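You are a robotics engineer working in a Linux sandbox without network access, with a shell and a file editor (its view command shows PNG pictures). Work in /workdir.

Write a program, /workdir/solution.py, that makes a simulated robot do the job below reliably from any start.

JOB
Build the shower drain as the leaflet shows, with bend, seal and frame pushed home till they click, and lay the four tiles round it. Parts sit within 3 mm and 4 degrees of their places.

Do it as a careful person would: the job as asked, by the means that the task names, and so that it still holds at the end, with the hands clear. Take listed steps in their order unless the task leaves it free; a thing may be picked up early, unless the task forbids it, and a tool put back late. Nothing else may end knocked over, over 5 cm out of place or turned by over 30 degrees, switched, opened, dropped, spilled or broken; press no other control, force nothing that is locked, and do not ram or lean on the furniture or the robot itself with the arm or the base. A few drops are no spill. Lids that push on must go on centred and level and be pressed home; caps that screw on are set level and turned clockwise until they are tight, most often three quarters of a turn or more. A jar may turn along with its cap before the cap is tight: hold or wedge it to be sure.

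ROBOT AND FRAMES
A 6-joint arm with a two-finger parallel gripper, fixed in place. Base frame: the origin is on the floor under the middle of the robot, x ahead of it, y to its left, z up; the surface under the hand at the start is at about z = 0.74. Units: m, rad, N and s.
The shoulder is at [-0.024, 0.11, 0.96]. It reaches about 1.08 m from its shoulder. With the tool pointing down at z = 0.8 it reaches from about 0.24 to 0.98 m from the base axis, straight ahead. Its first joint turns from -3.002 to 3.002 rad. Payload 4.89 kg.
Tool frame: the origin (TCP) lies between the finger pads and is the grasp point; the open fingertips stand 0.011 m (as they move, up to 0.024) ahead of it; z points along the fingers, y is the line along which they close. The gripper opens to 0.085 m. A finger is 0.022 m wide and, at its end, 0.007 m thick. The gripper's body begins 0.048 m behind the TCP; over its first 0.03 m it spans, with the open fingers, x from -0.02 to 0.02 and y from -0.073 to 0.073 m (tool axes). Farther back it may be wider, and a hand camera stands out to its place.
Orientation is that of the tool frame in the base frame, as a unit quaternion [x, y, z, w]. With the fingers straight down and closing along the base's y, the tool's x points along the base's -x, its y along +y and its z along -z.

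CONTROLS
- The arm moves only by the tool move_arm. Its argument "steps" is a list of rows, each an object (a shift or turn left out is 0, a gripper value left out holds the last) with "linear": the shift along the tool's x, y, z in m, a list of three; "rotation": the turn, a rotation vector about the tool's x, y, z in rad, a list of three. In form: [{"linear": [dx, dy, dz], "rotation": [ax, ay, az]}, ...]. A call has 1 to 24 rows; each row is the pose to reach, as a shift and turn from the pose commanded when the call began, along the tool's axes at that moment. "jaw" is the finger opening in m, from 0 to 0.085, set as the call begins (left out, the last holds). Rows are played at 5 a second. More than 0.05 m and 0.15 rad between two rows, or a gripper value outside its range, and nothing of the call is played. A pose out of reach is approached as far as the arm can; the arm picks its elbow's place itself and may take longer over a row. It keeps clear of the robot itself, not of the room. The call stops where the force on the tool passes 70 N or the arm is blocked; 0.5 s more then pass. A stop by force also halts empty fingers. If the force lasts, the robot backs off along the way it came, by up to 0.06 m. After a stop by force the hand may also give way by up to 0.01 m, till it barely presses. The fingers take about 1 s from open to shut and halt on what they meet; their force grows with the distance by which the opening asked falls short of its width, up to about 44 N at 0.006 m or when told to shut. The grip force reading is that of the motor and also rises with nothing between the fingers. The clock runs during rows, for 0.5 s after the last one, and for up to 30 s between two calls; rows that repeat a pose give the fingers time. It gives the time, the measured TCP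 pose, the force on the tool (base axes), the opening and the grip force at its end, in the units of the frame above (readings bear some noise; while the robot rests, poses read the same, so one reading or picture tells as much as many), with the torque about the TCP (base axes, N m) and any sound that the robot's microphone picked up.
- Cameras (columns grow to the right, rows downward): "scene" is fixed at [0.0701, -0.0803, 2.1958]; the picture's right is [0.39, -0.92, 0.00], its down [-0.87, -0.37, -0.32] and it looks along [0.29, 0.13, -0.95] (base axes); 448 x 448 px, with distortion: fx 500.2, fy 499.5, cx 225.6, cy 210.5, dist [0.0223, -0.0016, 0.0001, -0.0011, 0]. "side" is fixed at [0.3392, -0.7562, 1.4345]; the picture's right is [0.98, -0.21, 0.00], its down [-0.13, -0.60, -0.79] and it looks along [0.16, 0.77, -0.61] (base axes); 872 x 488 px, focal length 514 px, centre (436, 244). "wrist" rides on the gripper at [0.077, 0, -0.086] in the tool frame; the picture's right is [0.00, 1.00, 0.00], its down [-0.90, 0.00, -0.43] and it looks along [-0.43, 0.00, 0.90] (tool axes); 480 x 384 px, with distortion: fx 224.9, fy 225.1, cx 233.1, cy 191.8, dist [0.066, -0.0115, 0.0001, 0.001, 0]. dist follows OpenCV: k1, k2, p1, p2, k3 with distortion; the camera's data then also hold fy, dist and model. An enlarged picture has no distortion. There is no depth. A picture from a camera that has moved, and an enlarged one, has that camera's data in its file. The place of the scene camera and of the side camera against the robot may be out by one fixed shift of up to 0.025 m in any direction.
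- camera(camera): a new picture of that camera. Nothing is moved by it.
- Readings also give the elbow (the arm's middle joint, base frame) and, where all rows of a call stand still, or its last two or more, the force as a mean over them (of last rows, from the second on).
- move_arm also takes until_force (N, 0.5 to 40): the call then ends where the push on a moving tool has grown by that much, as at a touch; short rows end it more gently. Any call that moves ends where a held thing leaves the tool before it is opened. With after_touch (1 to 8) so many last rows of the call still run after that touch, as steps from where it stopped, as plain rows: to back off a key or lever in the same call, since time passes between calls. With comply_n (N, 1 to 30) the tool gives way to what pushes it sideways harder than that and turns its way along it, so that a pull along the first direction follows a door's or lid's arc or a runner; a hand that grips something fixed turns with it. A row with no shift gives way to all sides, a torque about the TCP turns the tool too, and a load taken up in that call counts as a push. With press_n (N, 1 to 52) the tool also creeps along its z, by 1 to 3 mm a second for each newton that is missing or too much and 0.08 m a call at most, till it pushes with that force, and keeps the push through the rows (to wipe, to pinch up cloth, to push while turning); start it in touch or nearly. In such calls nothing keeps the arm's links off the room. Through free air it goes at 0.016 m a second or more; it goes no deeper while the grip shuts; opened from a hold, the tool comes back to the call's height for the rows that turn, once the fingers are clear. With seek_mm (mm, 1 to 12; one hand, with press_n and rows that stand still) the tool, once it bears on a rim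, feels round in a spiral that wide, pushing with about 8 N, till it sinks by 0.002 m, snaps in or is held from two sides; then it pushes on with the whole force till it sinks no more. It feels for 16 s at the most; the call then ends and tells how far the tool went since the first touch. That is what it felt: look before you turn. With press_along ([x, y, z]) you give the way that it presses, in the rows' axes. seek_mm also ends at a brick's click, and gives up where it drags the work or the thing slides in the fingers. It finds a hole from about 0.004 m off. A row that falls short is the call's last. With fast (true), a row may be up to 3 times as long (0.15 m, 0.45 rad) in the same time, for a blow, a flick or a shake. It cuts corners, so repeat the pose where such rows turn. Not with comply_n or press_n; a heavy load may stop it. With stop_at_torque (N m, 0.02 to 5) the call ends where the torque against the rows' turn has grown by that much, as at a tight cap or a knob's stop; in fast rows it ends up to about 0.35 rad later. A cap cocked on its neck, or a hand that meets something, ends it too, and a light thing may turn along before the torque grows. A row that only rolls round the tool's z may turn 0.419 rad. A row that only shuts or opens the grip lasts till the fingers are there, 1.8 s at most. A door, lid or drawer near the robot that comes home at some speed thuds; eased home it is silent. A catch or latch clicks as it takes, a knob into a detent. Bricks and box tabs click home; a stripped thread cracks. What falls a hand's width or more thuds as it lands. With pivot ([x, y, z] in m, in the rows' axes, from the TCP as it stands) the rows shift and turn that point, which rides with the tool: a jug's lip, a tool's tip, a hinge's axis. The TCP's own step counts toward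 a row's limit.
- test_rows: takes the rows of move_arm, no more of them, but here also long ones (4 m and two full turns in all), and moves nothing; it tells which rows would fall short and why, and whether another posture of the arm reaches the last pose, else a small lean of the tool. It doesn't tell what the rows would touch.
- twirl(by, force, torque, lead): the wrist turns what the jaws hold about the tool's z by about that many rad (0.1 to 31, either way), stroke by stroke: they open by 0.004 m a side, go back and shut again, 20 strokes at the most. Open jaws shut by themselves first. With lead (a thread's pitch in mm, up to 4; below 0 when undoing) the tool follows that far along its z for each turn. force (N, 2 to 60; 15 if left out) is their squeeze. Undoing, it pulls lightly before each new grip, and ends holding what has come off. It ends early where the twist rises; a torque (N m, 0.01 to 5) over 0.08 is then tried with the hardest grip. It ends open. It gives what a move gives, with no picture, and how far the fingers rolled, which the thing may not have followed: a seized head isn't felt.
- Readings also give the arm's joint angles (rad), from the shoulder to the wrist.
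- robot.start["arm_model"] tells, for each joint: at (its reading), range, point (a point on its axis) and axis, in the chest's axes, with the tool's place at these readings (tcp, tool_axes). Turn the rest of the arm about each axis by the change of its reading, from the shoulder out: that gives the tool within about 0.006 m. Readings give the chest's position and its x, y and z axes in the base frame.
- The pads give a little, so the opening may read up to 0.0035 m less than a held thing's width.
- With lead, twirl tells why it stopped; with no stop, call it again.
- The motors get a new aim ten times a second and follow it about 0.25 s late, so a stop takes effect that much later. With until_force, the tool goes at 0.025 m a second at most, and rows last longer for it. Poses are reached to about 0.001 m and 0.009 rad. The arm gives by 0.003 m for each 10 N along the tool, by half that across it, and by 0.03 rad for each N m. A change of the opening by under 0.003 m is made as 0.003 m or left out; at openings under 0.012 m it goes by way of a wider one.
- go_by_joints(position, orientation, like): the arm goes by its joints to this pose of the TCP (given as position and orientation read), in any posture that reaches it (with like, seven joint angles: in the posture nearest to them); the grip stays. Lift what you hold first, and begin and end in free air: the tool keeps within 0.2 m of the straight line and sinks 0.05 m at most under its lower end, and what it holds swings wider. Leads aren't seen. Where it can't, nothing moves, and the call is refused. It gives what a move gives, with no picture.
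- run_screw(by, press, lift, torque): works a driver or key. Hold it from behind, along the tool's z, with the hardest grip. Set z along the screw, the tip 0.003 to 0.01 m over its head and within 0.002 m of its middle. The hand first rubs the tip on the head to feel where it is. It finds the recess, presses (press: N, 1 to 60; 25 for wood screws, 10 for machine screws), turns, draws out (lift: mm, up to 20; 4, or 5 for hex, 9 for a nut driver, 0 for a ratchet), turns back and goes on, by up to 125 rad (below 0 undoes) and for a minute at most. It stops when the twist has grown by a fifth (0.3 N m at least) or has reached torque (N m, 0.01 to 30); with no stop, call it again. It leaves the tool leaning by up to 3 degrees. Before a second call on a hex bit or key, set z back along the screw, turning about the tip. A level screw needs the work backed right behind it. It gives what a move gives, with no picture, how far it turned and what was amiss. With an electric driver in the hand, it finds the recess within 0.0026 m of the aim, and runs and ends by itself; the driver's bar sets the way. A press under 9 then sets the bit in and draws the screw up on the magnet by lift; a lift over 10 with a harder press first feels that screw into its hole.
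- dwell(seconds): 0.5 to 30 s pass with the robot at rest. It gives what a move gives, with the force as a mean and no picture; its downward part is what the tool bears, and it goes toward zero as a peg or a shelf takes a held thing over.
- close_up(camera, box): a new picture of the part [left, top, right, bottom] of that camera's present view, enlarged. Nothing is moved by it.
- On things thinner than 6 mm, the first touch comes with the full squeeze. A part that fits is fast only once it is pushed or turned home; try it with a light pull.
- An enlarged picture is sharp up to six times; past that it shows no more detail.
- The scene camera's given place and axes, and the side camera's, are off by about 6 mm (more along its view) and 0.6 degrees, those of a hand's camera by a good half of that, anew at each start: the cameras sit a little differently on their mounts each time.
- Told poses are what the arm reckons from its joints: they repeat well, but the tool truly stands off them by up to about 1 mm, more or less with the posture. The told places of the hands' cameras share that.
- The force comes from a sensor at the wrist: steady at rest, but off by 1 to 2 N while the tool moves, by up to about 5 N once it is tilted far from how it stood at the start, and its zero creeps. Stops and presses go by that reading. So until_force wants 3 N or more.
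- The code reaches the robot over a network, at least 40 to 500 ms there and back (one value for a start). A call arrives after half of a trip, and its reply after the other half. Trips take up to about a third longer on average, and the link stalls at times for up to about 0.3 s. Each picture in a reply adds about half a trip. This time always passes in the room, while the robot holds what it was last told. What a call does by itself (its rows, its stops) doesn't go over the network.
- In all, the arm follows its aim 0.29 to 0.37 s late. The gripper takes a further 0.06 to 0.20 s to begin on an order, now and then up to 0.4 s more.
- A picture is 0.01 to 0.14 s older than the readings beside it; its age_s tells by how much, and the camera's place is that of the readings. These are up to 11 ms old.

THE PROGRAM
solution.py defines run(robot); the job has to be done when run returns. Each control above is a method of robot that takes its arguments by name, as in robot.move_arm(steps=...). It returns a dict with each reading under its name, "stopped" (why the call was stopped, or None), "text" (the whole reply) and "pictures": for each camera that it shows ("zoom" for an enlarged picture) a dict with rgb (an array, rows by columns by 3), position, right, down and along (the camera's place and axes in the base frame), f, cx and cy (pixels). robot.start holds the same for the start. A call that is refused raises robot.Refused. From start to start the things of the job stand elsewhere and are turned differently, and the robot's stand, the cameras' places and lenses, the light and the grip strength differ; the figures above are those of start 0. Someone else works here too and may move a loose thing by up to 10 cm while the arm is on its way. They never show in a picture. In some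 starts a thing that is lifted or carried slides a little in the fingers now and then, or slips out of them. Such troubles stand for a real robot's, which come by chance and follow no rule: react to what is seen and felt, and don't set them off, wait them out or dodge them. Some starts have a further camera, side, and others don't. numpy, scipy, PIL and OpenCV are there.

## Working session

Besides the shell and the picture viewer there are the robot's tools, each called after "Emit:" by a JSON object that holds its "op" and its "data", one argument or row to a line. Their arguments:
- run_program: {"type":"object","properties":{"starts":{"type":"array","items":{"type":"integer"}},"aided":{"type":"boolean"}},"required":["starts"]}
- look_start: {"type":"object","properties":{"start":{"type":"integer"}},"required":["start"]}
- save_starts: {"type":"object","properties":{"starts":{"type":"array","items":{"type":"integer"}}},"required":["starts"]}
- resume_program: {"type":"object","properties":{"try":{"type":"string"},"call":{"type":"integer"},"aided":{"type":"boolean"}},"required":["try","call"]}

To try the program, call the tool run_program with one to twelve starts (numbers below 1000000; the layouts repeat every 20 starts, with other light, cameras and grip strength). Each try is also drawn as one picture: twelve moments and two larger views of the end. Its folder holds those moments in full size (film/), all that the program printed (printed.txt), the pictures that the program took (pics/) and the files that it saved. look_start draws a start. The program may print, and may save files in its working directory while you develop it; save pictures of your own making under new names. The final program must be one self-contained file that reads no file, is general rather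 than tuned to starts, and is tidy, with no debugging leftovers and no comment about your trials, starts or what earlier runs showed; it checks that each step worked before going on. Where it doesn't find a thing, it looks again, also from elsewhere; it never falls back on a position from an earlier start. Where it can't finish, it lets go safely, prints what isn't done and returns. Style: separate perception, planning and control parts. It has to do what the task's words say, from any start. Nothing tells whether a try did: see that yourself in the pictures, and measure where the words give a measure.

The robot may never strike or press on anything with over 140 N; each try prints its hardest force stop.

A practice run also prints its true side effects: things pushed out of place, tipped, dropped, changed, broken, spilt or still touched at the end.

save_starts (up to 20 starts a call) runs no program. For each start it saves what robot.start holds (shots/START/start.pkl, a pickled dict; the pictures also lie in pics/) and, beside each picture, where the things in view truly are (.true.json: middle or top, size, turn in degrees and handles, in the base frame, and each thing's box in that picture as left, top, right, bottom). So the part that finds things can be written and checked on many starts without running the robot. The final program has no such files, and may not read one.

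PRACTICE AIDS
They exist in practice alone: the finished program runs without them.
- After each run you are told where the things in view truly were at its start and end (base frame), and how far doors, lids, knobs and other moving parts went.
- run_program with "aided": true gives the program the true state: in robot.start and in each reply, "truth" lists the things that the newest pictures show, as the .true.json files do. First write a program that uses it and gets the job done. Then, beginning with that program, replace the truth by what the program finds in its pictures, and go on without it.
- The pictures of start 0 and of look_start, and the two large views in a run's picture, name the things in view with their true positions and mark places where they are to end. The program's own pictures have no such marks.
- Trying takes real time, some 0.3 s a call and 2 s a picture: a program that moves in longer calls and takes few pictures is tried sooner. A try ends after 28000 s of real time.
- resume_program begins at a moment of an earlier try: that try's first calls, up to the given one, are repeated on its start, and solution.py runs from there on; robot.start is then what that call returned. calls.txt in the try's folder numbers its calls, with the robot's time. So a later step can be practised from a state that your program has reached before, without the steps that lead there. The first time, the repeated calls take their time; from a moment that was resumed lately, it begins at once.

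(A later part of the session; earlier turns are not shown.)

```bash
cd /workdir; cat src/00_head.py src/10_shapes.py src/15_kit.py
```

```text
"""Builds the shower drain of the leaflet and lays the four tiles round it.

The file has five parts: geometry (what the kit looks like), perception (where things are in the
hand camera's pictures), planning (where to grip and to go), control (moving the arm) and the
job itself. Lengths are in metres, angles in radians, and poses are 4 x 4 matrices.
"""
from dataclasses import dataclass

import cv2
import numpy as np
from numpy.linalg import inv, norm
from scipy import ndimage
from scipy.optimize import least_squares
from scipy.spatial import KDTree
from scipy.spatial.transform import Rotation

# ======================================================================================
# Geometry
# ======================================================================================

X, Y, Z = np.eye(3)
QUARTER = np.pi / 2


def shift(x=0.0, y=0.0, z=0.0):
    pose = np.eye(4)
    pose[:3, 3] = x, y, z
    return pose


def turn(vector):
    pose = np.eye(4)
    pose[:3, :3] = cv2.Rodrigues(np.asarray(vector, float))[0]
    return pose


def spin(angle):
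    return turn(Z * angle)


def place(pose, points):
    return np.asarray(points) @ pose[:3, :3].T + pose[:3, 3]


def rotation_vector(pose):
    return Rotation.from_matrix(pose[:3, :3]).as_rotvec()


def turned_about(point, vector):
    """The motion that turns by a rotation vector about a point."""
    return shift(*point) @ turn(vector) @ shift(*-np.asarray(point))


def heading(pose):
    return np.arctan2(pose[1, 0] - pose[0, 1], pose[0, 0] + pose[1, 1])


def tilt(pose):
    return np.arccos(np.clip(pose[2, 2], -1, 1))


def wrap(angle, period=2 * np.pi):
    return (angle + period / 2) % period - period / 2


def unit(vectors):
    return vectors / np.maximum(norm(vectors, axis=-1, keepdims=True), 1e-12)


def apart(a, b):
    """The level distance between two poses."""
    return norm(a[:2, 3] - b[:2, 3])


def pointing_down(position, yaw, pitch=0.0):
    """A tool pose with the fingers down and the hand camera looking towards yaw."""
    return shift(*position) @ spin(yaw) @ turn(Y * (np.pi + pitch))


class Shape:
    """A rigid thing as the edges that it shows and the solids that hide them, given in mm."""

    def __init__(self, spacing, drawn=False):
        self.spacing = spacing
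        self.drawn = drawn
        self.points = np.zeros((0, 3))
        self.tangents = np.zeros((0, 3))
        self.skin = np.zeros((0, 3))
        self.hull = np.zeros((0, 3))
        self.boxes, self.tubes, self.balls, self.flanks = [], [], [], []

    @staticmethod
    def ring(radius, height, axis=Z, count=36):
        angle = np.linspace(0, 2 * np.pi, count, endpoint=False)[:, None]
        first = np.roll(axis, 1)
        spokes = np.cos(angle) * first + np.sin(angle) * np.cross(axis, first)
        return (radius * spokes + height * axis) / 1000

    def add_edge(self, points, tangents):
        self.points = np.vstack([self.points, points])
        self.tangents = np.vstack([self.tangents, unit(np.broadcast_to(tangents, points.shape))])

    def along(self, start, end):
        count = max(2, round(norm(end - start) / self.spacing))
        return (start + (np.arange(count)[:, None] + 0.5) / count * (end - start)) / 1000

    def line(self, start, end):
        start, end = np.array(start, float), np.array(end, float)
        self.add_edge(self.along(start, end), end - start)

    def rectangle(self, x0, x1, y0, y1, z):
        corners = [(x0, y0, z), (x1, y0, z), (x1, y1, z), (x0, y1, z)]
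        for k in range(4):
            self.line(corners[k - 1], corners[k])

    def circle(self, radius, height, axis=Z):
        points = self.ring(radius, height, axis, round(2 * np.pi * radius / self.spacing))
        self.add_edge(points, np.cross(axis, points))

    def box(self, x0, x1, y0, y1, z0, z1):
        self.boxes.append(np.array([[x0, y0, z0], [x1, y1, z1]]) / 1000)
        grid = np.meshgrid(np.linspace(x0, x1, 2 + int((x1 - x0) / 6)),
                           np.linspace(y0, y1, 2 + int((y1 - y0) / 6)), [z0, z1])
        self.hull = np.vstack([self.hull, np.stack(grid, -1).reshape(-1, 3) / 1000])

    def tube(self, inner, outer, low, high, axis=Z, flanks=True):
        self.tubes.append((inner / 1000, outer / 1000, low / 1000, high / 1000, axis))
        rings = [self.ring(outer, h, axis) for h in np.linspace(low, high, 2 + int((high - low) / 12))]
        self.hull = np.vstack([self.hull, *rings])
        if flanks:
            self.flanks.append((outer / 1000, self.along(low * axis, high * axis), axis))

    def hose(self, radius, spine):
        spine, radius = spine / 1000, radius / 1000
        self.flanks.append((radius, spine, unit(np.gradient(spine, axis=0))))
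        for centre in spine[::4]:
            self.balls.append((centre, radius - 0.0002))
            self.hull = np.vstack([self.hull, centre + self.ring(1000 * radius, 0)])

    def contains(self, points):
        inside = np.zeros(points.shape[:-1], bool)
        for centre, radius in self.balls:
            inside |= norm(points - centre, axis=-1) < radius
        for low, high in self.boxes:
            inside |= ((points > low) & (points < high)).all(-1)
        for inner, outer, low, high, axis in self.tubes:
            height = points @ axis
            square = (points * points).sum(-1) - height * height
            inside |= (height > low) & (height < high) & (square >= inner ** 2) & (square < outer ** 2)
        return inside

    def hides(self, points, eye):
        """Which of the points (own axes) the thing hides from an eye."""
        steps = 0.0006 * np.arange(1, 40)[:, None, None] ** 1.35
        return self.contains(points + steps * unit(eye - points)).any(0)

    def edges_seen_from(self, eye):
        """The points and tangents of all edges and outlines in sight of an eye (own axes)."""
        points, tangents = [self.points], [self.tangents]
        for radius, spine, axis in self.flanks:
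            across = np.cross(axis, np.cross(eye - spine, axis))
            cosine = radius / np.maximum(norm(across, axis=1, keepdims=True), radius)
            sideways = cosine[:, 0] < 0.7
            for side in (-1, 1):
                aside = side * np.sqrt(1 - cosine ** 2) * np.cross(axis, unit(across))
                points.append((spine + radius * (cosine * unit(across) + aside))[sideways])
                tangents.append(np.broadcast_to(axis, spine.shape)[sideways])
        points, tangents = np.vstack(points), np.vstack(tangents)
        seen = ~self.hides(points, eye)
        return points[seen], tangents[seen]


def board_shape():
    """The floor piece: origin in the middle of its top, x along the outlet; edges are its tile marks."""
    shape = Shape(5, drawn=True)
    for k in range(4):
        shape.line(*place(spin(k * QUARTER), [(104.3, -101, 0), (104.3, 101, 0)]))
        shape.line(*place(spin(k * QUARTER), [(52.1, -47, 0), (52.1, 47, 0)]))
    shape.box(-120, 120, -120, 120, -12, 0)
    shape.box(-120, 120, -140, 140, -82, -74)
    shape.skin = Shape.ring(88, 0)
    return shape


def outlet_shape():
    """The outlet pipe under the floor piece, in the floor piece's axes."""
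    shape = Shape(2)
    shape.tube(16, 20, 122, 158, X)
    shape.circle(19, 160, X)
    shape.skin = shape.along(np.array([135.0, 0, 20.1]), np.array([155.0, 0, 20.1]))
    return shape


def bend_shape():
    """Origin where the pipe axes meet; the socket along -x goes on the outlet, the other is along y."""
    shape = Shape(2)
    for axis in (-X, Y):
        shape.tube(20.5, 25, 28.5, 60, axis)
        shape.tube(0, 20, 18, 28, axis)
        shape.circle(25, 28.5, axis)
        shape.circle(25, 60, axis)
        shape.skin = np.vstack([shape.skin, Shape.ring(25.3, 45, axis)])
    arc = np.linspace(0, QUARTER, 29)[:, None]
    shape.hose(20, 18 * ((np.sin(arc) - 1) * X + (1 - np.cos(arc)) * Y))
    return shape


def seal_shape():
    shape = Shape(3)
    shape.tube(31.6, 38, 0, 9, flanks=False)
    shape.tube(34, 40, 2, 12, flanks=False)
    for radius, height in ((39.9, 12), (39.9, 2), (31.5, 0.5), (31.5, 8.5)):
        shape.circle(radius, height)
    shape.skin = Shape.ring(36.5, 12)
    return shape


def frame_shape():
    shape = Shape(3)
    shape.tube(28, 31, 0, 30, flanks=False)
    shape.box(-50, 50, -50, 50, 30, 30.4)
    for side in (-1, 1):
        low, high = sorted((side * 47.5, side * 50))
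        shape.box(low, high, -50, 50, 30, 40)
        shape.box(-50, 50, low, high, 30, 40)
    shape.rectangle(-49.6, 49.6, -49.6, 49.6, 40)
    shape.rectangle(-47.5, 47.5, -47.5, 47.5, 40)
    shape.circle(42.4, 33)
    shape.circle(28, 30.5)
    shape.skin = Shape.ring(36, 33)
    return shape


def cup_shape():
    shape = Shape(2)
    shape.tube(22, 25.5, 0, 41)
    shape.tube(22, 27.4, 42, 45, flanks=False)
    shape.tube(0, 25, 0, 4, flanks=False)
    shape.tube(0, 5, 0, 65, flanks=False)
    for radius, height in ((27.4, 45), (22, 45), (25.5, 3.5)):
        shape.circle(radius, height)
    shape.skin = np.vstack([Shape.ring(24.7, 45), Shape.ring(27.5, 25)])
    return shape


def dip_tube_shape():
    shape = Shape(2)
    shape.tube(14.5, 27.3, 34, 38, flanks=False)
    shape.tube(18.4, 27.3, 34, 42)
    shape.tube(14.5, 17, 0, 34)
    for radius, height in ((27.3, 42), (27.3, 34), (14.5, 38), (17, 0.5)):
        shape.circle(radius, height)
    shape.skin = np.vstack([Shape.ring(22, 42), Shape.ring(17.1, 14)])
    return shape


def sieve_shape():
    shape = Shape(2)
    shape.tube(5.7, 27, 0, 3, flanks=False)
    shape.tube(5.7, 9.3, 3, 12, flanks=False)
    for radius, height in ((27, 3), (27, 0), (5.7, 12), (5.7, 0)):
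        shape.circle(radius, height)
    shape.skin = np.vstack([Shape.ring(18, 3), Shape.ring(18, 0)])
    return shape


def grate_shape():
    """The two finger windows lie side by side along x."""
    shape = Shape(4)
    shape.box(-47, 47, -47, 47, 0, 5)
    shape.rectangle(-46.6, 46.6, -46.6, 46.6, 5)
    for side in (-1, 1):
        shape.rectangle(side * 6, side * 26, -16, 16, 5)
        shape.rectangle(side * 34, side * 38, -16, 16, 5)
        for x in range(-36, 37, 9):
            shape.line((x - 2, side * 23, 5), (x - 2, side * 39, 5))
            shape.line((x + 2, side * 23, 5), (x + 2, side * 39, 5))
    shape.skin = shape.along(np.array([-40.0, 19, 5]), np.array([40.0, 19, 5]))
    return shape


def tile_shape():
    """The long side lies along x."""
    shape = Shape(3)
    shape.box(-76.5, 76.5, -25, 25, 0, 10)
    shape.rectangle(-76.5, 76.5, -25, 25, 10)
    shape.rectangle(-76.5, 76.5, -25, 25, 0)
    shape.skin = shape.along(np.array([-68.0, 0, 10]), np.array([68.0, 0, 10]))
    return shape


def fingertip_lead(opening):
    """How far the fingertips stand ahead of the TCP; the finger links swing on an arc."""
    return np.sqrt(0.0572 ** 2 - (opening / 2 - 0.006) ** 2) - 0.033


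def finger_boxes(opening):
    """Both fingers and their links as boxes (low corner, high corner) in the tool's axes."""
    half, tip = opening / 2, fingertip_lead(opening)
    one_side = np.array([[[-0.011, half, tip - 0.008], [0.011, half + 0.0075, tip]],
                         [[-0.011, half, tip - 0.036], [0.011, half + 0.013, tip - 0.008]],
                         [[-0.015, half, tip - 0.056], [0.015, half + 0.034, tip - 0.036]],
                         [[-0.020, 0.0, -0.06], [0.020, min(half + 0.055, 0.075), tip - 0.056]]])
    return np.vstack([one_side, np.sort(one_side * [1, -1, 1], axis=1)])


@dataclass(eq=False)
class Grip:
    tool: np.ndarray  # the tool's pose in the part's axes
    width: float  # what the opening reads when the part is held
    opening: float  # the opening with which the fingers come and go


def grips_from_above(offset, tips, width, play, turns):
    """Grips with the fingertips at height tips and their middle at offset, spun by each turn."""
    height = tips + fingertip_lead(width)
    return [Grip(spin(angle) @ pointing_down((*offset, height), yaw), width, width + play)
            for angle in turns for yaw in (np.pi, 0.0)]


@dataclass(eq=False)
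class Kind:
    name: str
    shape: Shape
    period: float  # the spin after which it looks the same; 0 if it is round
    tint: tuple  # the range of its blueness, against that of the floor piece
    shade: tuple  # the range of its brightness, against that of the picture
    grips: list
    stands_on: tuple = (0.0,)  # the heights over the bench at which it may be laid out

    @property
    def middle(self):
        return (self.shape.hull.min(0) + self.shape.hull.max(0)) / 2

    @property
    def radius(self):
        return norm(self.shape.hull - self.middle, axis=1).max()

    def resting(self, level, attitude=np.eye(4)):
        """The pose in which it lies, in this attitude, on a surface at this level."""
        return shift(z=level - place(attitude, self.shape.hull)[:, 2].min()) @ attitude

    def spins(self):
        """The spins about its own axis that leave it as it is."""
        return np.arange(0, 2 * np.pi - 1e-6, self.period or np.pi / 12)


ROUND = np.arange(24) * np.pi / 12
ANY = (-np.inf, np.inf)
TILE_GRIPS = [grip for x in (0.0, -0.015, 0.015) for grip in grips_from_above((x, 0), 0.0025, 0.05, 0.012, [0])]

BEND = Kind('bend', bend_shape(), 2 * np.pi, (-0.25, 0.25), (0.3, 1.7),
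            grips_from_above((-0.044, 0), -0.012, 0.05, 0.016, [0]))
SEAL = Kind('seal', seal_shape(), 0, ANY, (0, 0.62),
            grips_from_above((0, 0.0352), 0.0045, 0.009, 0.012, ROUND))
FRAME = Kind('frame', frame_shape(), QUARTER, (-0.35, 0.35), (0, 1.2),
             grips_from_above((0, 0.038), 0.022, 0.0236, 0.012, ROUND[::6]))
CUP = Kind('trap cup', cup_shape(), 0, (-0.42, 0.25), (0.8, np.inf),
           grips_from_above((0, 0), 0.047, 0.01, 0.012, ROUND[:12]))
DIP_TUBE = Kind('dip tube', dip_tube_shape(), 0, (0.3, np.inf), ANY,
                grips_from_above((0, 0), 0.0335, 0.0545, 0.012, ROUND[:12]))
SIEVE = Kind('sieve', sieve_shape(), 0, (-np.inf, -0.8), ANY,
             grips_from_above((0, 0), 0.0045, 0.0188, 0.012, ROUND[:12]))
GRATE = Kind('grate', grate_shape(), np.pi, ANY, ANY,
             grips_from_above((0, 0), 0.0, 0.012, 0.012, [QUARTER]), (0.018, 0.0))
BLUE_TILE = Kind('blue tile', tile_shape(), np.pi, (-0.04, np.inf), (0.4, np.inf), TILE_GRIPS)
WHITE_TILE = Kind('white tile', tile_shape(), np.pi, (-0.33, 0.1), (0.8, np.inf), TILE_GRIPS)
TILE = Kind('tile', tile_shape(), np.pi, (-0.33, np.inf), (0.4, np.inf), TILE_GRIPS)

BOARD, OUTLET = board_shape(), outlet_shape()
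BENCH_LEVEL = 0.74
BOARD_HEIGHT = 0.082
OUTLET_PLACE = shift(z=-0.046)
TILE_PLACE = shift(0.078, -0.0265) @ spin(QUARTER)

# The leaflet's steps in their order, each with the part's place in the floor piece's axes.
LEAFLET = [(BEND, shift(0.1945) @ OUTLET_PLACE),
           (SEAL, shift(z=-0.012)),
           (FRAME, shift(z=-0.030)),
           (CUP, shift(z=-0.062)),
           (DIP_TUBE, shift(z=-0.051)),
           (SIEVE, shift(z=-0.009)),
           (GRATE, shift(z=0.005)),
           (BLUE_TILE, spin(QUARTER) @ TILE_PLACE),
           (BLUE_TILE, spin(-QUARTER) @ TILE_PLACE),
           (WHITE_TILE, TILE_PLACE),
           (WHITE_TILE, spin(np.pi) @ TILE_PLACE)]
```

```bash
cd /workdir; cat src/20_see.py src/25_find.py
```

```text
# ======================================================================================
# Perception
# ======================================================================================

class View:
    """A picture with its camera. The mount error is shared by all views of the hand camera."""

    def __init__(self, picture, mount_error, tool=None, opening=0.0):
        self.rgb = np.asarray(picture['rgb'], np.float32)
        self.size = np.array(self.rgb.shape[1::-1])
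        self.focal = np.array([picture['f'], picture.get('fy', picture['f'])])
        self.centre = np.array([picture['cx'], picture['cy']]) - 0.5
        self.dist = np.array(picture.get('dist', np.zeros(5)), float)
        axes = np.column_stack([picture['right'], picture['down'], picture['along']])
        self.told = shift(*picture['position']) @ turn(Rotation.from_matrix(axes).as_rotvec())
        self.mount_error = mount_error
        self.tool = tool
        self.brightness = np.median(self.rgb[:self.size[1] * 3 // 5:4, ::4])
        self.blocked = np.zeros(self.rgb.shape[:2], np.uint8)
        if tool is not None:
            self.block_fingers(opening)

    @property
    def pose(self):
        return self.told @ shift(*self.mount_error[:3]) @ turn(self.mount_error[3:])

    @property
    def eye(self):
        return self.pose[:3, 3]

    def block_fingers(self, opening):
        margin = 0.001 if self.mount_error.any() else 0.005
        for box in finger_boxes(opening) + [[-margin], [margin]]:
            corners = np.stack(np.meshgrid(*box.T), -1).reshape(-1, 3)
            pixels = self.project(place(self.tool, corners))
            cv2.fillConvexPoly(self.blocked, cv2.convexHull(pixels.round().astype(np.int32)), 1)

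    def project(self, points):
        pose = self.pose
        local = (points - pose[:3, 3]) @ pose[:3, :3]
        x, y = np.moveaxis(local[..., :2] / np.maximum(local[..., 2:], 0.01), -1, 0)
        k1, k2, p1, p2, k3 = self.dist
        square = np.minimum(x * x + y * y, 3)
        gain = 1 + square * (k1 + square * (k2 + square * k3))
        bent = np.stack([x * gain + 2 * p1 * x * y + p2 * (square + 2 * x * x),
                         y * gain + 2 * p2 * x * y + p1 * (square + 2 * y * y)], -1)
        return self.centre + self.focal * bent

    def shows(self, pixels):
        within = ((pixels > 3) & (pixels < self.size - 4)).all(-1)
        index = np.clip(pixels, 0, self.size - 1).astype(int)
        return within & (self.blocked[index[..., 1], index[..., 0]] == 0)

    def sample(self, pixels):
        pixels = np.clip(pixels, -1, self.size).astype(np.float32)
        return cv2.remap(self.rgb, pixels, None, cv2.INTER_LINEAR, borderMode=cv2.BORDER_REPLICATE)

    def scale_at(self, point):
        """Pixels per metre."""
        return self.focal[0] / norm(point - self.eye)

    def from_above(self, xs, ys, height):
        """The picture laid on a level plane (indexed by x, then y), and where it is valid."""
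        pixels = self.project(np.stack(np.meshgrid(xs, ys, [height], indexing='ij'), -1)[:, :, 0])
        return self.sample(pixels), self.shows(pixels)

    def colours(self, shape, pose):
        """The colours of a thing's skin, as far as it is in sight."""
        skin = shape.skin[~shape.hides(shape.skin, place(inv(pose), self.eye))]
        pixels = self.project(place(pose, skin))
        pixels = pixels[self.shows(pixels)]
        return self.sample(pixels[None])[0] if len(pixels) else np.zeros((0, 3))


def blueness(colours):
    return np.log((colours[..., 2] + 4) / (colours[..., 0] + 4))


class EdgeMatch:
    """A shape's edge points in one view, each with the picture's edges found across it."""

    FAR = 30.0

    def __init__(self, view, shape, pose, reach, screens=()):
        self.view = view
        points, tangents = shape.edges_seen_from(place(inv(pose), view.eye))
        seen = view.shows(view.project(place(pose, points)))
        for screen, screen_pose in screens:
            seen &= ~screen.hides(place(inv(screen_pose) @ pose, points), place(inv(screen_pose), view.eye))
        self.in_sight = seen.mean() if len(seen) else 0.0
        self.points = points[seen]
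        self.pixels = view.project(place(pose, self.points))
        self.ways = unit(view.project(place(pose, self.points + 1e-4 * tangents[seen])) - self.pixels)
        self.normals = self.ways[:, ::-1] * [-1, 1]
        self.scale = view.scale_at(pose[:3, 3])
        self.reach = max(2.5, reach * self.scale)
        self.found = self.scan(shape.drawn) if seen.any() else np.zeros((0, 1))

    def scan(self, drawn):
        """The offsets in pixels of the strongest steps (or dark lines) along each normal."""
        offsets = np.arange(-self.reach - 3, self.reach + 3.1, 0.5)
        spots = self.pixels[:, None] + offsets[:, None] * self.normals[:, None]
        profile = sum(self.view.sample(spots + k * self.ways[:, None]) for k in (-1.5, -0.5, 0.5, 1.5)) / 4
        if drawn:
            strength = 4 * ndimage.gaussian_filter1d(profile.mean(2), 2, axis=1, order=2, truncate=6)
        else:
            strength = 2 * norm(ndimage.gaussian_filter1d(profile, 1.5, axis=1, order=1), axis=2) / np.sqrt(3)
        contrast = strength / (ndimage.gaussian_filter1d(profile.mean(2), 4, axis=1) + 25)
        before, here, after = strength[:, :-2], strength[:, 1:-1], strength[:, 2:]
        peak = (here > before) & (here >= after) & (np.abs(offsets[1:-1]) <= self.reach)
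        merit = contrast[:, 1:-1] * peak
        peak &= (merit > (0.012 if drawn else 0.022)) & (merit > 0.2 * merit.max(1, keepdims=True))
        exact = offsets[1:-1] + 0.25 * (before - after) / np.minimum(before - 2 * here + after, -1e-6)
        best = np.argsort(-merit, axis=1)[:, :4]
        return np.take_along_axis(np.where(peak, exact, 1e3), best, axis=1)

    def misses(self, pose):
        """How far, in pixels, each edge point lies from the nearest edge in the picture."""
        moved = ((self.view.project(place(pose, self.points)) - self.pixels) * self.normals).sum(1)
        gaps = moved[:, None] - self.found
        return np.clip(gaps[np.arange(len(gaps)), np.abs(gaps).argmin(1)], -self.FAR, self.FAR)

    def agrees(self, pose):
        return np.abs(self.misses(pose)) < max(0.9, 0.0005 * self.scale)


@dataclass
class Sighting:
    pose: np.ndarray
    support: float  # the share of the edges in sight that the picture bears out
    in_sight: float  # the share of the edges that lie in the picture and clear of the fingers


def robust_solve(misses, spread, softness, start):
    """The parameters, held to zero by their spread, that bring the most misses to nothing."""
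    def residuals(values):
        gaps = misses(values * spread)
        return np.concatenate([0.5 * gaps / np.hypot(gaps, softness), values])
    return least_squares(residuals, start / spread, max_nfev=12).x * spread


LYING = np.array([0.01, 0.01, 0.0002, 1e-4, 1e-4, 0.1])
PINCHED = np.array([0.003, 0.0004, 0.002, 0.02, 0.1, 0.02])
LOOSE = np.array([0.005, 0.005, 0.005, 0.1, 0.1, 0.1])


def fit(views, shape, pose, spread=LYING, reach=0.004, screens=(), axes=np.eye(3)):
    """Moves a pose till the shape's edges lie on those in the pictures.

    The spread tells how far it may be off, as shifts along and turns about the axes.
    """
    middle = place(pose, shape.points.mean(0))

    def moved(change):
        return shift(*axes @ change[:3]) @ turned_about(middle, axes @ change[3:]) @ pose

    change = np.zeros(6)
    for span in (reach, reach / 2, 0.0008):
        matches = [EdgeMatch(view, shape, moved(change), span, screens) for view in views]
        if sum(len(match.points) for match in matches) < 12:
            return Sighting(pose, 0.0, 0.0)
        for share in (0.7, 0.3):
            change = robust_solve(lambda c: np.concatenate([match.misses(moved(c)) for match in matches]),
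                                  spread, share * matches[0].reach, change)
    support = np.concatenate([match.agrees(moved(change)) for match in matches]).mean()
    return Sighting(moved(change), support, np.mean([match.in_sight for match in matches]))


def calibrate(views, shape, pose):
    """Finds the hand camera's mount error (set in place) and the pose of a level, marked thing."""
    mount_error = views[0].mount_error
    spread = np.array([0.02, 0.02, 0.02, 0.05, 0.005, 0.005, 0.005, 0.01, 0.01, 0.01])

    def adopt(values):
        mount_error[:] = values[4:]
        return shift(*values[:3]) @ pose @ spin(values[3])

    values = np.r_[np.zeros(4), mount_error]
    for span in (0.014, 0.005, 0.002, 0.001):
        matches = [EdgeMatch(view, shape, adopt(values), span) for view in views]
        for share in (0.7, 0.3):
            values = robust_solve(lambda v: np.concatenate([match.misses(adopt(v)) for match in matches]),
                                  spread, share * matches[0].reach, values)
    found = adopt(values)
    return Sighting(found, min(match.agrees(found).mean() for match in matches), 1.0)


class EdgeMap:
    """How strongly a picture, laid on a level plane, shows an edge of each direction."""

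    DIRECTIONS = 12
    CELL = 48

    def __init__(self, view, middle, radius, height, step):
        self.view, self.height, self.step = view, height, step
        self.xs, self.ys = (np.arange(m - radius, m + radius, step) for m in middle[:2])
        fine = int(np.clip(np.ceil(step * view.scale_at(np.r_[middle[:2], height]) - 0.2), 1, 4))
        within = (np.arange(fine) - (fine - 1) / 2) * step / fine
        picture, valid = view.from_above((self.xs[:, None] + within).ravel(),
                                         (self.ys[:, None] + within).ravel(), height)
        picture = np.log(cv2.resize(picture, (len(self.ys), len(self.xs)), interpolation=cv2.INTER_AREA) + 20)
        self.valid = ndimage.binary_erosion(valid[::fine, ::fine])
        dx, dy = (cv2.Sobel(picture, cv2.CV_32F, *order) / 8 for order in ((0, 1), (1, 0)))
        angles = np.arange(self.DIRECTIONS) * np.pi / self.DIRECTIONS
        across = np.array([norm(dy * np.float32(np.cos(a)) - dx * np.float32(np.sin(a)), axis=2) for a in angles])
        excess = np.maximum(across - 1.5 * np.roll(across, self.DIRECTIONS // 2, axis=0) - 0.015, 0)
        strength = np.where(self.valid, 255 * excess / (excess + 0.06), 40).astype(np.uint8)
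        self.strength = strength // 2 + ndimage.maximum_filter(strength, (1, 3, 3)) // 2

    def search(self, shape, rest, period, count):
        """The likeliest poses of a shape that lies as in the pose rest, shifted and spun anyhow."""
        points, tangents = shape.edges_seen_from(place(inv(rest), rest[:3, 3] + [0.02, 0.01, 3]))
        thin = slice(None, None, 1 + len(points) // 160)
        points, tangents = points[thin] @ rest[:3, :3].T, tangents[thin] @ rest[:3, :3].T
        rise = points[:, 2:] + rest[2, 3] - self.height
        extent = norm(points[:, :2], axis=1).max()
        yaws = np.linspace(0, period, max(1, round(period * extent / (2.2 * self.step))), endpoint=False)
        pad = int((extent + 3 * np.abs(rise).max()) / self.step) + 2
        padded = np.pad(self.strength, ((0, 0), (pad, pad + self.CELL), (pad, pad + self.CELL)))
        windows = np.lib.stride_tricks.sliding_window_view(padded, (self.CELL, self.CELL), axis=(1, 2))
        outlines = [place(spin(yaw), points)[:, :2] for yaw in yaws]
        angles = np.arctan2(tangents[:, 1], tangents[:, 0]) + yaws[:, None]
        layers = np.round(angles * self.DIRECTIONS / np.pi).astype(int) % self.DIRECTIONS
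        score, best_yaw = np.zeros((2, len(self.xs) + self.CELL, len(self.ys) + self.CELL))
        eye = self.view.eye
        for i in range(0, len(self.xs), self.CELL):
            for j in range(0, len(self.ys), self.CELL):
                cell = np.s_[i:i + self.CELL, j:j + self.CELL]
                if not self.valid[cell].any():
                    continue
                slant = ([self.xs[cell[0]].mean(), self.ys[cell[1]].mean()] - eye[:2]) / (eye[2] - self.height)
                sums = []
                for outline, layer in zip(outlines, layers):
                    at = np.round((outline + rise * np.clip(slant, -2, 2)) / self.step).astype(int) + pad
                    sums.append(windows[layer, at[:, 0] + i, at[:, 1] + j].sum(0, dtype=np.uint16))
                score[cell], best_yaw[cell] = np.max(sums, 0), yaws[np.argmax(sums, 0)]
        score = score[:len(self.xs), :len(self.ys)] * self.valid / (255 * len(points))
        peaks = np.argwhere((score == ndimage.maximum_filter(score, int(0.03 / self.step))) & (score > 0.2))
        peaks = sorted(map(tuple, peaks), key=lambda at: -score[at])[:count]
        return [shift(self.xs[i], self.ys[j]) @ spin(best_yaw[i, j]) @ shift(*-rest[:2, 3]) @ rest for i, j in peaks]


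def tint_of(view, kind, pose, board_tint):
    """A part's blueness; its bluest spots count, as glare pales the others."""
    colours = view.colours(kind.shape, pose)
    return np.percentile(blueness(colours), 75) - board_tint if len(colours) else -np.inf


def looks_like(view, kind, pose, board_tint):
    colours = view.colours(kind.shape, pose)
    if len(colours) < 4:
        return False
    dazzled = np.percentile(colours.max(1), 25) > 245 and kind.tint[0] < 0 < kind.tint[1]
    return (kind.shade[0] < np.median(colours) / view.brightness < kind.shade[1]
            and (dazzled or kind.tint[0] < tint_of(view, kind, pose, board_tint) < kind.tint[1]))


def detect(view, kind, rests, middle, radius, board_tint, spread=LYING, count=3):
    """Sightings of a kind of part round a point, lying in one of the rests; the best comes first."""
    step = np.clip(radius / 80, 0.001, 0.0025)
    sightings = []
    for rest in rests:
        height = place(rest, kind.shape.points)[:, 2].mean()
        edges = EdgeMap(view, middle, radius + kind.radius, height, step)
        period = kind.period if abs(rest[2, 2]) > 0.999 else 2 * np.pi
        for guess in edges.search(kind.shape, rest, period, count):
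            if looks_like(view, kind, guess, board_tint):
                found = fit([view], kind.shape, guess, spread, 2 * step)
                if found.in_sight > 0.6 and looks_like(view, kind, found.pose, board_tint):
                    sightings.append(found)
    return sorted(sightings, key=lambda found: -found.support)


def detect_board(view):
    """The floor piece's pose but for quarter turns, or None."""
    level = BENCH_LEVEL + BOARD_HEIGHT
    outline = Shape(6)
    outline.rectangle(-120, 120, -120, 120, 0)
    outline.circle(45, 0)
    for guess in EdgeMap(view, view.eye, 0.5, level, 0.003).search(outline, shift(z=level), QUARTER, 3):
        rough = fit([view], outline, guess, LYING * [1, 1, 50, 1, 1, 1], 0.008)
        found = fit([view], BOARD, rough.pose, LYING * [1, 1, 50, 100, 100, 1], 0.005)
        if found.in_sight > 0.5 and found.support > 0.85 and rough.support > 0.6:
            return shift(*found.pose[:3, 3]) @ spin(heading(found.pose))
    return None


def turn_to_outlet(views, board, board_tint):
    """The floor piece's pose, turned by quarters so that its x runs along the outlet."""
    def evidence(pose):
        total = 0.0
        for view in views:
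            pipe = pose @ OUTLET_PLACE
            match = EdgeMatch(view, OUTLET, pipe, 0.001, [(BOARD, pose)])
            colours = view.colours(OUTLET, pipe)
            if place(inv(pose), view.eye)[0] > 0.12 and len(match.points) > 20 and len(colours):
                total = max(total, match.agrees(pipe).mean() - abs(np.median(blueness(colours)) - board_tint))
        return total
    best = max((board @ spin(k * QUARTER) for k in range(4)), key=evidence)
    return best if evidence(best) > 0.4 else None


def bare_bench(views, xs, ys, level, board_tint):
    """For each point of a grid, how far it is from anything that does not look like bare wood."""
    votes = np.zeros((len(xs), len(ys)))
    for view in views:
        picture, valid = view.from_above(xs, ys, level)
        tint = blueness(picture) - board_tint
        near = np.hypot(xs[:, None] - view.eye[0], ys - view.eye[1]) < 0.4
        wood = (tint < -0.3) & (tint > -1.0) & (picture.mean(2) > 0.5 * view.brightness)
        votes += (valid & near) * np.where(wood, 1, -1)
    step = xs[1] - xs[0]
    spot = np.ones((int(0.018 / step),) * 2, bool)
    return ndimage.distance_transform_edt(ndimage.binary_closing(votes > 0, spot)) * step


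class Eye:
    """The hand camera."""

    def __init__(self, robot, arm):
        self.robot, self.arm = robot, arm
        self.mount_error = np.zeros(6)
        self.lens = self.look()
        self.mount = inv(arm.pose) @ self.lens.told

    def view(self, picture):
        return View(picture, self.mount_error, self.arm.pose, self.arm.opening)

    def look(self):
        return self.view(self.robot.camera(camera='wrist')['pictures']['wrist'])

    def zoom(self, points, margin):
        """An enlarged view that holds the points and a margin round them."""
        self.lens.told = self.arm.pose @ self.mount
        pixels = self.lens.project(points)
        full, extra = self.lens.size, margin * self.lens.scale_at(points.mean(0))
        low, high = np.clip([pixels.min(0) - extra, pixels.max(0) + extra], 0, full)
        size = full * np.clip(((high - low) / full).max(), 0.2, 0.95)
        corner = np.clip((low + high - size) / 2, 0, full - size)
        box = [int(round(value)) for value in (*corner, *(corner + size))]
        return self.view(self.robot.close_up(camera='wrist', box=box)['pictures']['zoom'])

    def standing_at(self, point, yaw, pitch):
        """The tool pose that brings the camera to a point."""
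        return pointing_down(point, yaw, pitch) @ shift(*-self.mount[:3, 3])
```

```bash
cd /workdir; cat src/30_plan.py src/40_arm.py
```

```text
# ======================================================================================
# Planning
# ======================================================================================

class Setback(Exception):
    """A step did not go as planned; it may be tried again."""


class Linkage:
    """What the arm can reach with its elbow up, from the lengths in its model."""

    def __init__(self, start):
        model = start['arm_model']
        points, axes = np.array(model['point']), np.array(model['axis'])
        self.shoulder = points[0] + start['chest position']
        self.side_step = (points[5] - points[0]) @ axes[1]
        self.length = sum(norm(np.cross(points[b] - points[a], axes[1])) for a, b in ((1, 3), (3, 4)))
        self.wrist = abs((points[6] - points[5]) @ axes[5])
        self.hand = (np.array(model['tcp']) - points[5]) @ axes[6]
        self.roll_limit = model['range'][6][1] - 0.12

    def bearing(self, pose):
        """The angle of the first joint."""
        x, y, _ = place(pose, -self.hand * Z) - self.shoulder
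        return np.arctan2(y, x) - np.arcsin(min(1.0, self.side_step / np.hypot(x, y)))

    def stretch_and_roll(self, pose):
        outward = unit(np.cross(pose[:3, 2], spin(self.bearing(pose))[:3, 1]))
        span = place(pose, -self.hand * Z) - self.wrist * outward - self.shoulder
        roll = np.arctan2(-outward @ pose[:3, 1], -outward @ pose[:3, 0])
        return np.sqrt(max(span @ span - self.side_step ** 2, 0)), roll

    def roll(self, pose):
        return self.stretch_and_roll(pose)[1]

    def reaches(self, pose):
        stretch, roll = self.stretch_and_roll(pose)
        return 0.125 < stretch < self.length - 0.008 and abs(roll) < self.roll_limit

    def drawn_in(self, pose):
        """The pose, moved towards the robot as far as the arm's length asks."""
        inward = 0.004 * unit((self.shoulder - pose[:3, 3]) * [1, 1, 0])
        for _ in range(150):
            if self.stretch_and_roll(pose)[0] < self.length - 0.012:
                break
            pose = shift(*inward) @ pose
        return pose

    def way(self, start, end, step):
        """Poses along a straight line; the hand turns the way round that its last joint allows."""
        ends = []
        for pose in (start, end):
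            upright, bearing = pose @ turn(-np.pi * Y), self.bearing(pose)
            yaw = bearing + self.roll(pose)
            yaw += wrap(heading(upright) - yaw)
            ends.append(np.r_[pose[:3, 3], yaw, rotation_vector(upright @ spin(-yaw))])
        change = ends[1] - ends[0]
        count = int(np.ceil(max(norm(change[:3]) / step, norm(change[3:]) / 0.13, 1)))
        return [shift(*v[:3]) @ turn(v[4:]) @ pointing_down((0, 0, 0), v[3])
                for v in np.linspace(*ends, count + 1)[1:]]


def hand_boxes(opening):
    """The whole hand as boxes in the tool's axes: fingers, body and camera."""
    return np.vstack([finger_boxes(opening), [[[-0.065, -0.075, -0.3], [0.045, 0.075, -0.06]],
                                              [[0.045, -0.025, -0.3], [0.1, 0.025, -0.068]]]])


def hand_clearance(tool, opening, points, level):
    """The gap between the hand, as it comes along its axis, and the points or the bench."""
    boxes = hand_boxes(opening)
    lowest = tool[2, 3] + (boxes * tool[2, :3]).min(1).sum(1)
    if lowest.min() < level - 0.0005:
        return lowest.min() - level
    local = place(inv(tool), points[norm(points - tool[:3, 3], axis=1) < 0.25])[:, None]
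    boxes[:, 0, 2] = -0.3
    outside = np.maximum(boxes[:, 0] - local, local - boxes[:, 1])
    return outside.max(2).min(initial=0.05)


def level_gap(points, others):
    """The least distance, seen from above, between two sets of points."""
    return KDTree(others[:, :2]).query(points[:, :2])[0].min() if len(others) else np.inf


@dataclass(eq=False)
class Part:
    kind: Kind
    seat: np.ndarray  # where it belongs
    pose: np.ndarray = None  # where it was last seen or let go
    clicked: bool = False
    done: bool = False

    @property
    def hull(self):
        return place(self.pose, self.kind.shape.hull)

    @property
    def middle(self):
        return place(self.pose, self.kind.middle)

    def error(self):
        """How far it is from its seat, as a length and an angle."""
        off = inv(self.seat) @ self.pose
        twist = wrap(heading(off), self.kind.period) if self.kind.period else 0.0
        return norm(self.middle - place(self.seat, self.kind.middle)), np.hypot(tilt(off), twist)


class Bench:
    """What is known of the bench, and the plans that follow from it."""

    def __init__(self, linkage, board, tint):
        self.linkage, self.board, self.tint = linkage, board, tint
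        self.top = board[2, 3]
        self.level = self.top - BOARD_HEIGHT
        self.parts = [Part(kind, board @ seat) for kind, seat in LEAFLET]
        self.outlet = place(board @ OUTLET_PLACE, OUTLET.hull)
        self.fixed = np.vstack([place(board, BOARD.hull), self.outlet])
        self.views = []

    def part(self, kind):
        return next(part for part in self.parts if part.kind is kind)

    def others(self, part):
        return [other for other in self.parts if other is not part and other.pose is not None]

    def obstacles(self, part):
        return np.vstack([self.fixed] + [other.hull for other in self.others(part)])

    def over_board(self, point, margin=0.0):
        return np.abs(place(inv(self.board), point)[:2]).max() < 0.12 + margin

    def choose_grip(self, part, hand):
        """The grip in reach that has room for the fingers and asks for little turning, or None."""
        points = self.obstacles(part)

        def merit(grip):
            tool = part.pose @ grip.tool
            room = hand_clearance(tool, grip.opening, points, self.level)
            roll = self.linkage.roll(tool)
            lever = norm(grip.tool[:2, 3] - part.kind.middle[:2])
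            return (min(room, 0.008) - 0.2 * lever - 0.0005 * abs(roll - self.linkage.roll(hand))
                    - 0.0003 * abs(roll) - 0.01 * max(abs(roll) - 2.5, 0))
        usable = [grip for grip in part.kind.grips if self.linkage.reaches(part.pose @ grip.tool)
                  and self.choose_spin(part.kind, part.seat, grip.tool, hand) is not None]
        return max(usable, key=merit, default=None)

    def choose_spin(self, kind, goal, hold, hand):
        """Of the part's poses that look like the goal, the handiest for this hold, or None."""
        def effort(pose):
            roll = self.linkage.roll(pose @ hold)
            return abs(roll - self.linkage.roll(hand)) + 4 * max(abs(roll) - 2.0, 0)
        poses = [goal @ spin(angle) for angle in kind.spins()]
        return min((pose for pose in poses if self.linkage.reaches(pose @ hold)), key=effort, default=None)

    def way_out(self, part):
        """The shortest level shift that frees a part from under the outlet or the bend."""
        bend = self.part(BEND)
        roof = np.vstack([self.fixed] + ([bend.hull] if bend.done else []))
        hull = part.hull
        roof = roof[roof[:, 2] > hull[:, 2].max()]
        beside = self.obstacles(part)
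        beside = beside[beside[:, 2] < hull[:, 2].max() + 0.003]
        if self.over_board(part.middle) or level_gap(hull, roof) > 0.005:
            return np.zeros(3)
        room = min(0.004, level_gap(hull, beside))
        for length in np.arange(0.005, 0.08, 0.005):
            for way in Shape.ring(1000 * length, 0, count=24):
                if level_gap(hull + way, roof) > 0.007 and level_gap(hull + way, beside) >= room:
                    return way
        return 0.02 * self.board[:3, 0]

    def bend_room(self):
        """The points that the bend and the fingers round it pass on their way onto the outlet."""
        seat = self.part(BEND).seat
        fingers = [(x, y, 0) for x in np.arange(-0.06, -0.025, 0.005) for y in np.arange(-0.046, 0.05, 0.004)]
        points = np.vstack([BEND.shape.hull, fingers])
        return np.vstack([place(seat @ shift(x), points) for x in np.arange(0, 0.041, 0.008)])

    def in_way_of_bend(self):
        room = self.bend_room()
        blocking = [part for part in self.others(self.part(BEND)) if level_gap(part.hull, room) < 0.012]
        return sorted(blocking, key=lambda part: -norm(part.middle - self.outlet.mean(0)))

    def free_spots(self, part, room):
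        """Bare spots in easy reach and with this much room, among the other parts; nearest first."""
        xs, ys = np.arange(0.0, 0.9, 0.004), np.arange(-0.9, 0.9, 0.004)
        bare = bare_bench(self.views, xs, ys, self.level, self.tint)[::4, ::4]
        spots = np.stack(np.meshgrid(xs[::4], ys[::4], [self.level], indexing='ij'), -1)[:, :, 0][bare > 0.75 * room]
        taken = KDTree(np.vstack([self.obstacles(part), self.bend_room()])[:, :2])
        distance = norm(spots[:, :2], axis=1)
        behind = place(inv(self.board), spots)[:, 1]
        spots = spots[(taken.query(spots[:, :2])[0] > room) & (distance > 0.4) & (distance < 0.8)
                      & (behind < 0.12 - room)]
        return spots[np.argsort(norm(spots - part.middle, axis=1))]


# ======================================================================================
# Control
# ======================================================================================

class Arm:
    """Moves the tool to poses in the base frame, and keeps track of its aim and of what it holds."""

    GIVE = 0.0003  # how far the arm yields for each newton

    def __init__(self, robot):
        self.robot = robot
        self.linkage = Linkage(robot.start)
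        self.reply = robot.start
        self.aim = self.pose
        self.held_width = None
        self.clicks = 0

    @property
    def pose(self):
        return shift(*self.reply['position']) @ turn(Rotation.from_quat(self.reply['orientation']).as_rotvec())

    @property
    def opening(self):
        return self.reply['opening']

    @property
    def force(self):
        return np.array(self.reply['ft_force'])

    def holds(self):
        return (self.held_width is not None and self.reply['grip_force'] > 8
                and abs(self.opening - self.held_width) < 0.0045)

    def call(self, poses, **options):
        """Plays poses in one call; returns why it stopped, or an empty string."""
        rows = [inv(self.aim) @ pose for pose in poses]
        steps = [{'linear': row[:3, 3].tolist(), 'rotation': rotation_vector(row).tolist()} for row in rows]
        try:
            self.reply = self.robot.move_arm(steps=steps, **options)
        except self.robot.Refused as refusal:
            raise Setback(f'a move was refused ({refusal})') from None
        self.clicks += any(word in str(self.reply.get('heard')) for word in ('snap', 'click'))
        stopped = self.reply['stopped'] or ''
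        if "row's line" in stopped:
            fine = [pose for a, b in zip([self.aim] + poses, poses) for pose in self.linkage.way(a, b, 0.0003)]
            self.aim = min(reversed(fine), key=lambda pose: norm(pose[:3, 3] - self.reply['position']))
        else:
            self.aim = self.pose if stopped else poses[-1]
        return stopped

    def move(self, *goals, step=0.045, rest=0, **options):
        """Goes through the goals and rests for some rows; False if until_force ended it."""
        poses = [pose for a, b in zip((self.aim,) + goals, goals) for pose in self.linkage.way(a, b, step)]
        poses += poses[-1:] * rest
        for first in range(0, len(poses), 22):
            stopped = self.call(poses[first:first + 22], **options)
            if self.held_width is not None and not self.holds():
                self.held_width = None
                raise Setback('it slipped out of the fingers')
            if 'left the tool' in stopped:
                ahead = [goal for goal in goals[:-1] if goal[2, 3] > self.aim[2, 3] + 0.002]
                return self.move(*ahead, goals[-1], step=step, rest=rest, **options)
            if 'as much as was asked' in stopped:
                return False
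            if stopped:
                raise Setback(f'the arm {stopped}')
        return True

    def travel(self, *goals, **options):
        """Goes through free air, comes to rest, and trims the reckoned aim by the measured pose."""
        for _ in range(2):
            self.move(*goals, rest=2, **options)
            off = inv(self.aim) @ self.pose
            slip, twist = off[:3, 3], rotation_vector(off)
            astray, askew = norm(slip) > 0.0015, norm(twist) > 0.014
            self.aim = self.aim @ shift(*slip * (1 if astray else 0.25)) @ turn(twist * (1 if askew else 0.25))
            if not (astray or askew):
                break
            goals = goals[-1:]

    def feel(self, *goals, force=5.0, step=0.004):
        """Goes gently towards the last goal till it touches; returns how much of the way is left."""
        if self.move(*goals, step=step, until_force=force):
            return 0.0
        return norm(goals[-1][:3, 3] - self.aim[:3, 3])

    def grip(self, width):
        self.call([self.aim], jaw=0.0)
        self.held_width = width
        if not self.holds():
            self.call([self.aim] * 2)
        if not self.holds():
            self.held_width = None
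            raise Setback(f'the fingers closed to {1000 * self.opening:.0f} mm, not {1000 * width:.0f} mm')

    def open(self, opening):
        self.held_width = None
        self.call([self.aim], jaw=float(np.clip(opening, 0.0, 0.085)))

    def press(self, way, force, rows=14):
        """Pushes along a way (base axes), eases off again, and returns the pose that was reached."""
        start = self.aim
        stopped = self.call([start] * rows, press_n=force, press_along=(way @ start[:3, :3]).tolist())
        reached = shift(*way * (way @ (self.pose - start)[:3, 3])) @ start
        if not stopped:
            self.aim = shift(*way * self.GIVE * max(-self.force @ way, 0.0)) @ reached
        self.call(self.linkage.way(self.aim, shift(*-0.002 * way) @ reached, 0.008))
        return reached
```

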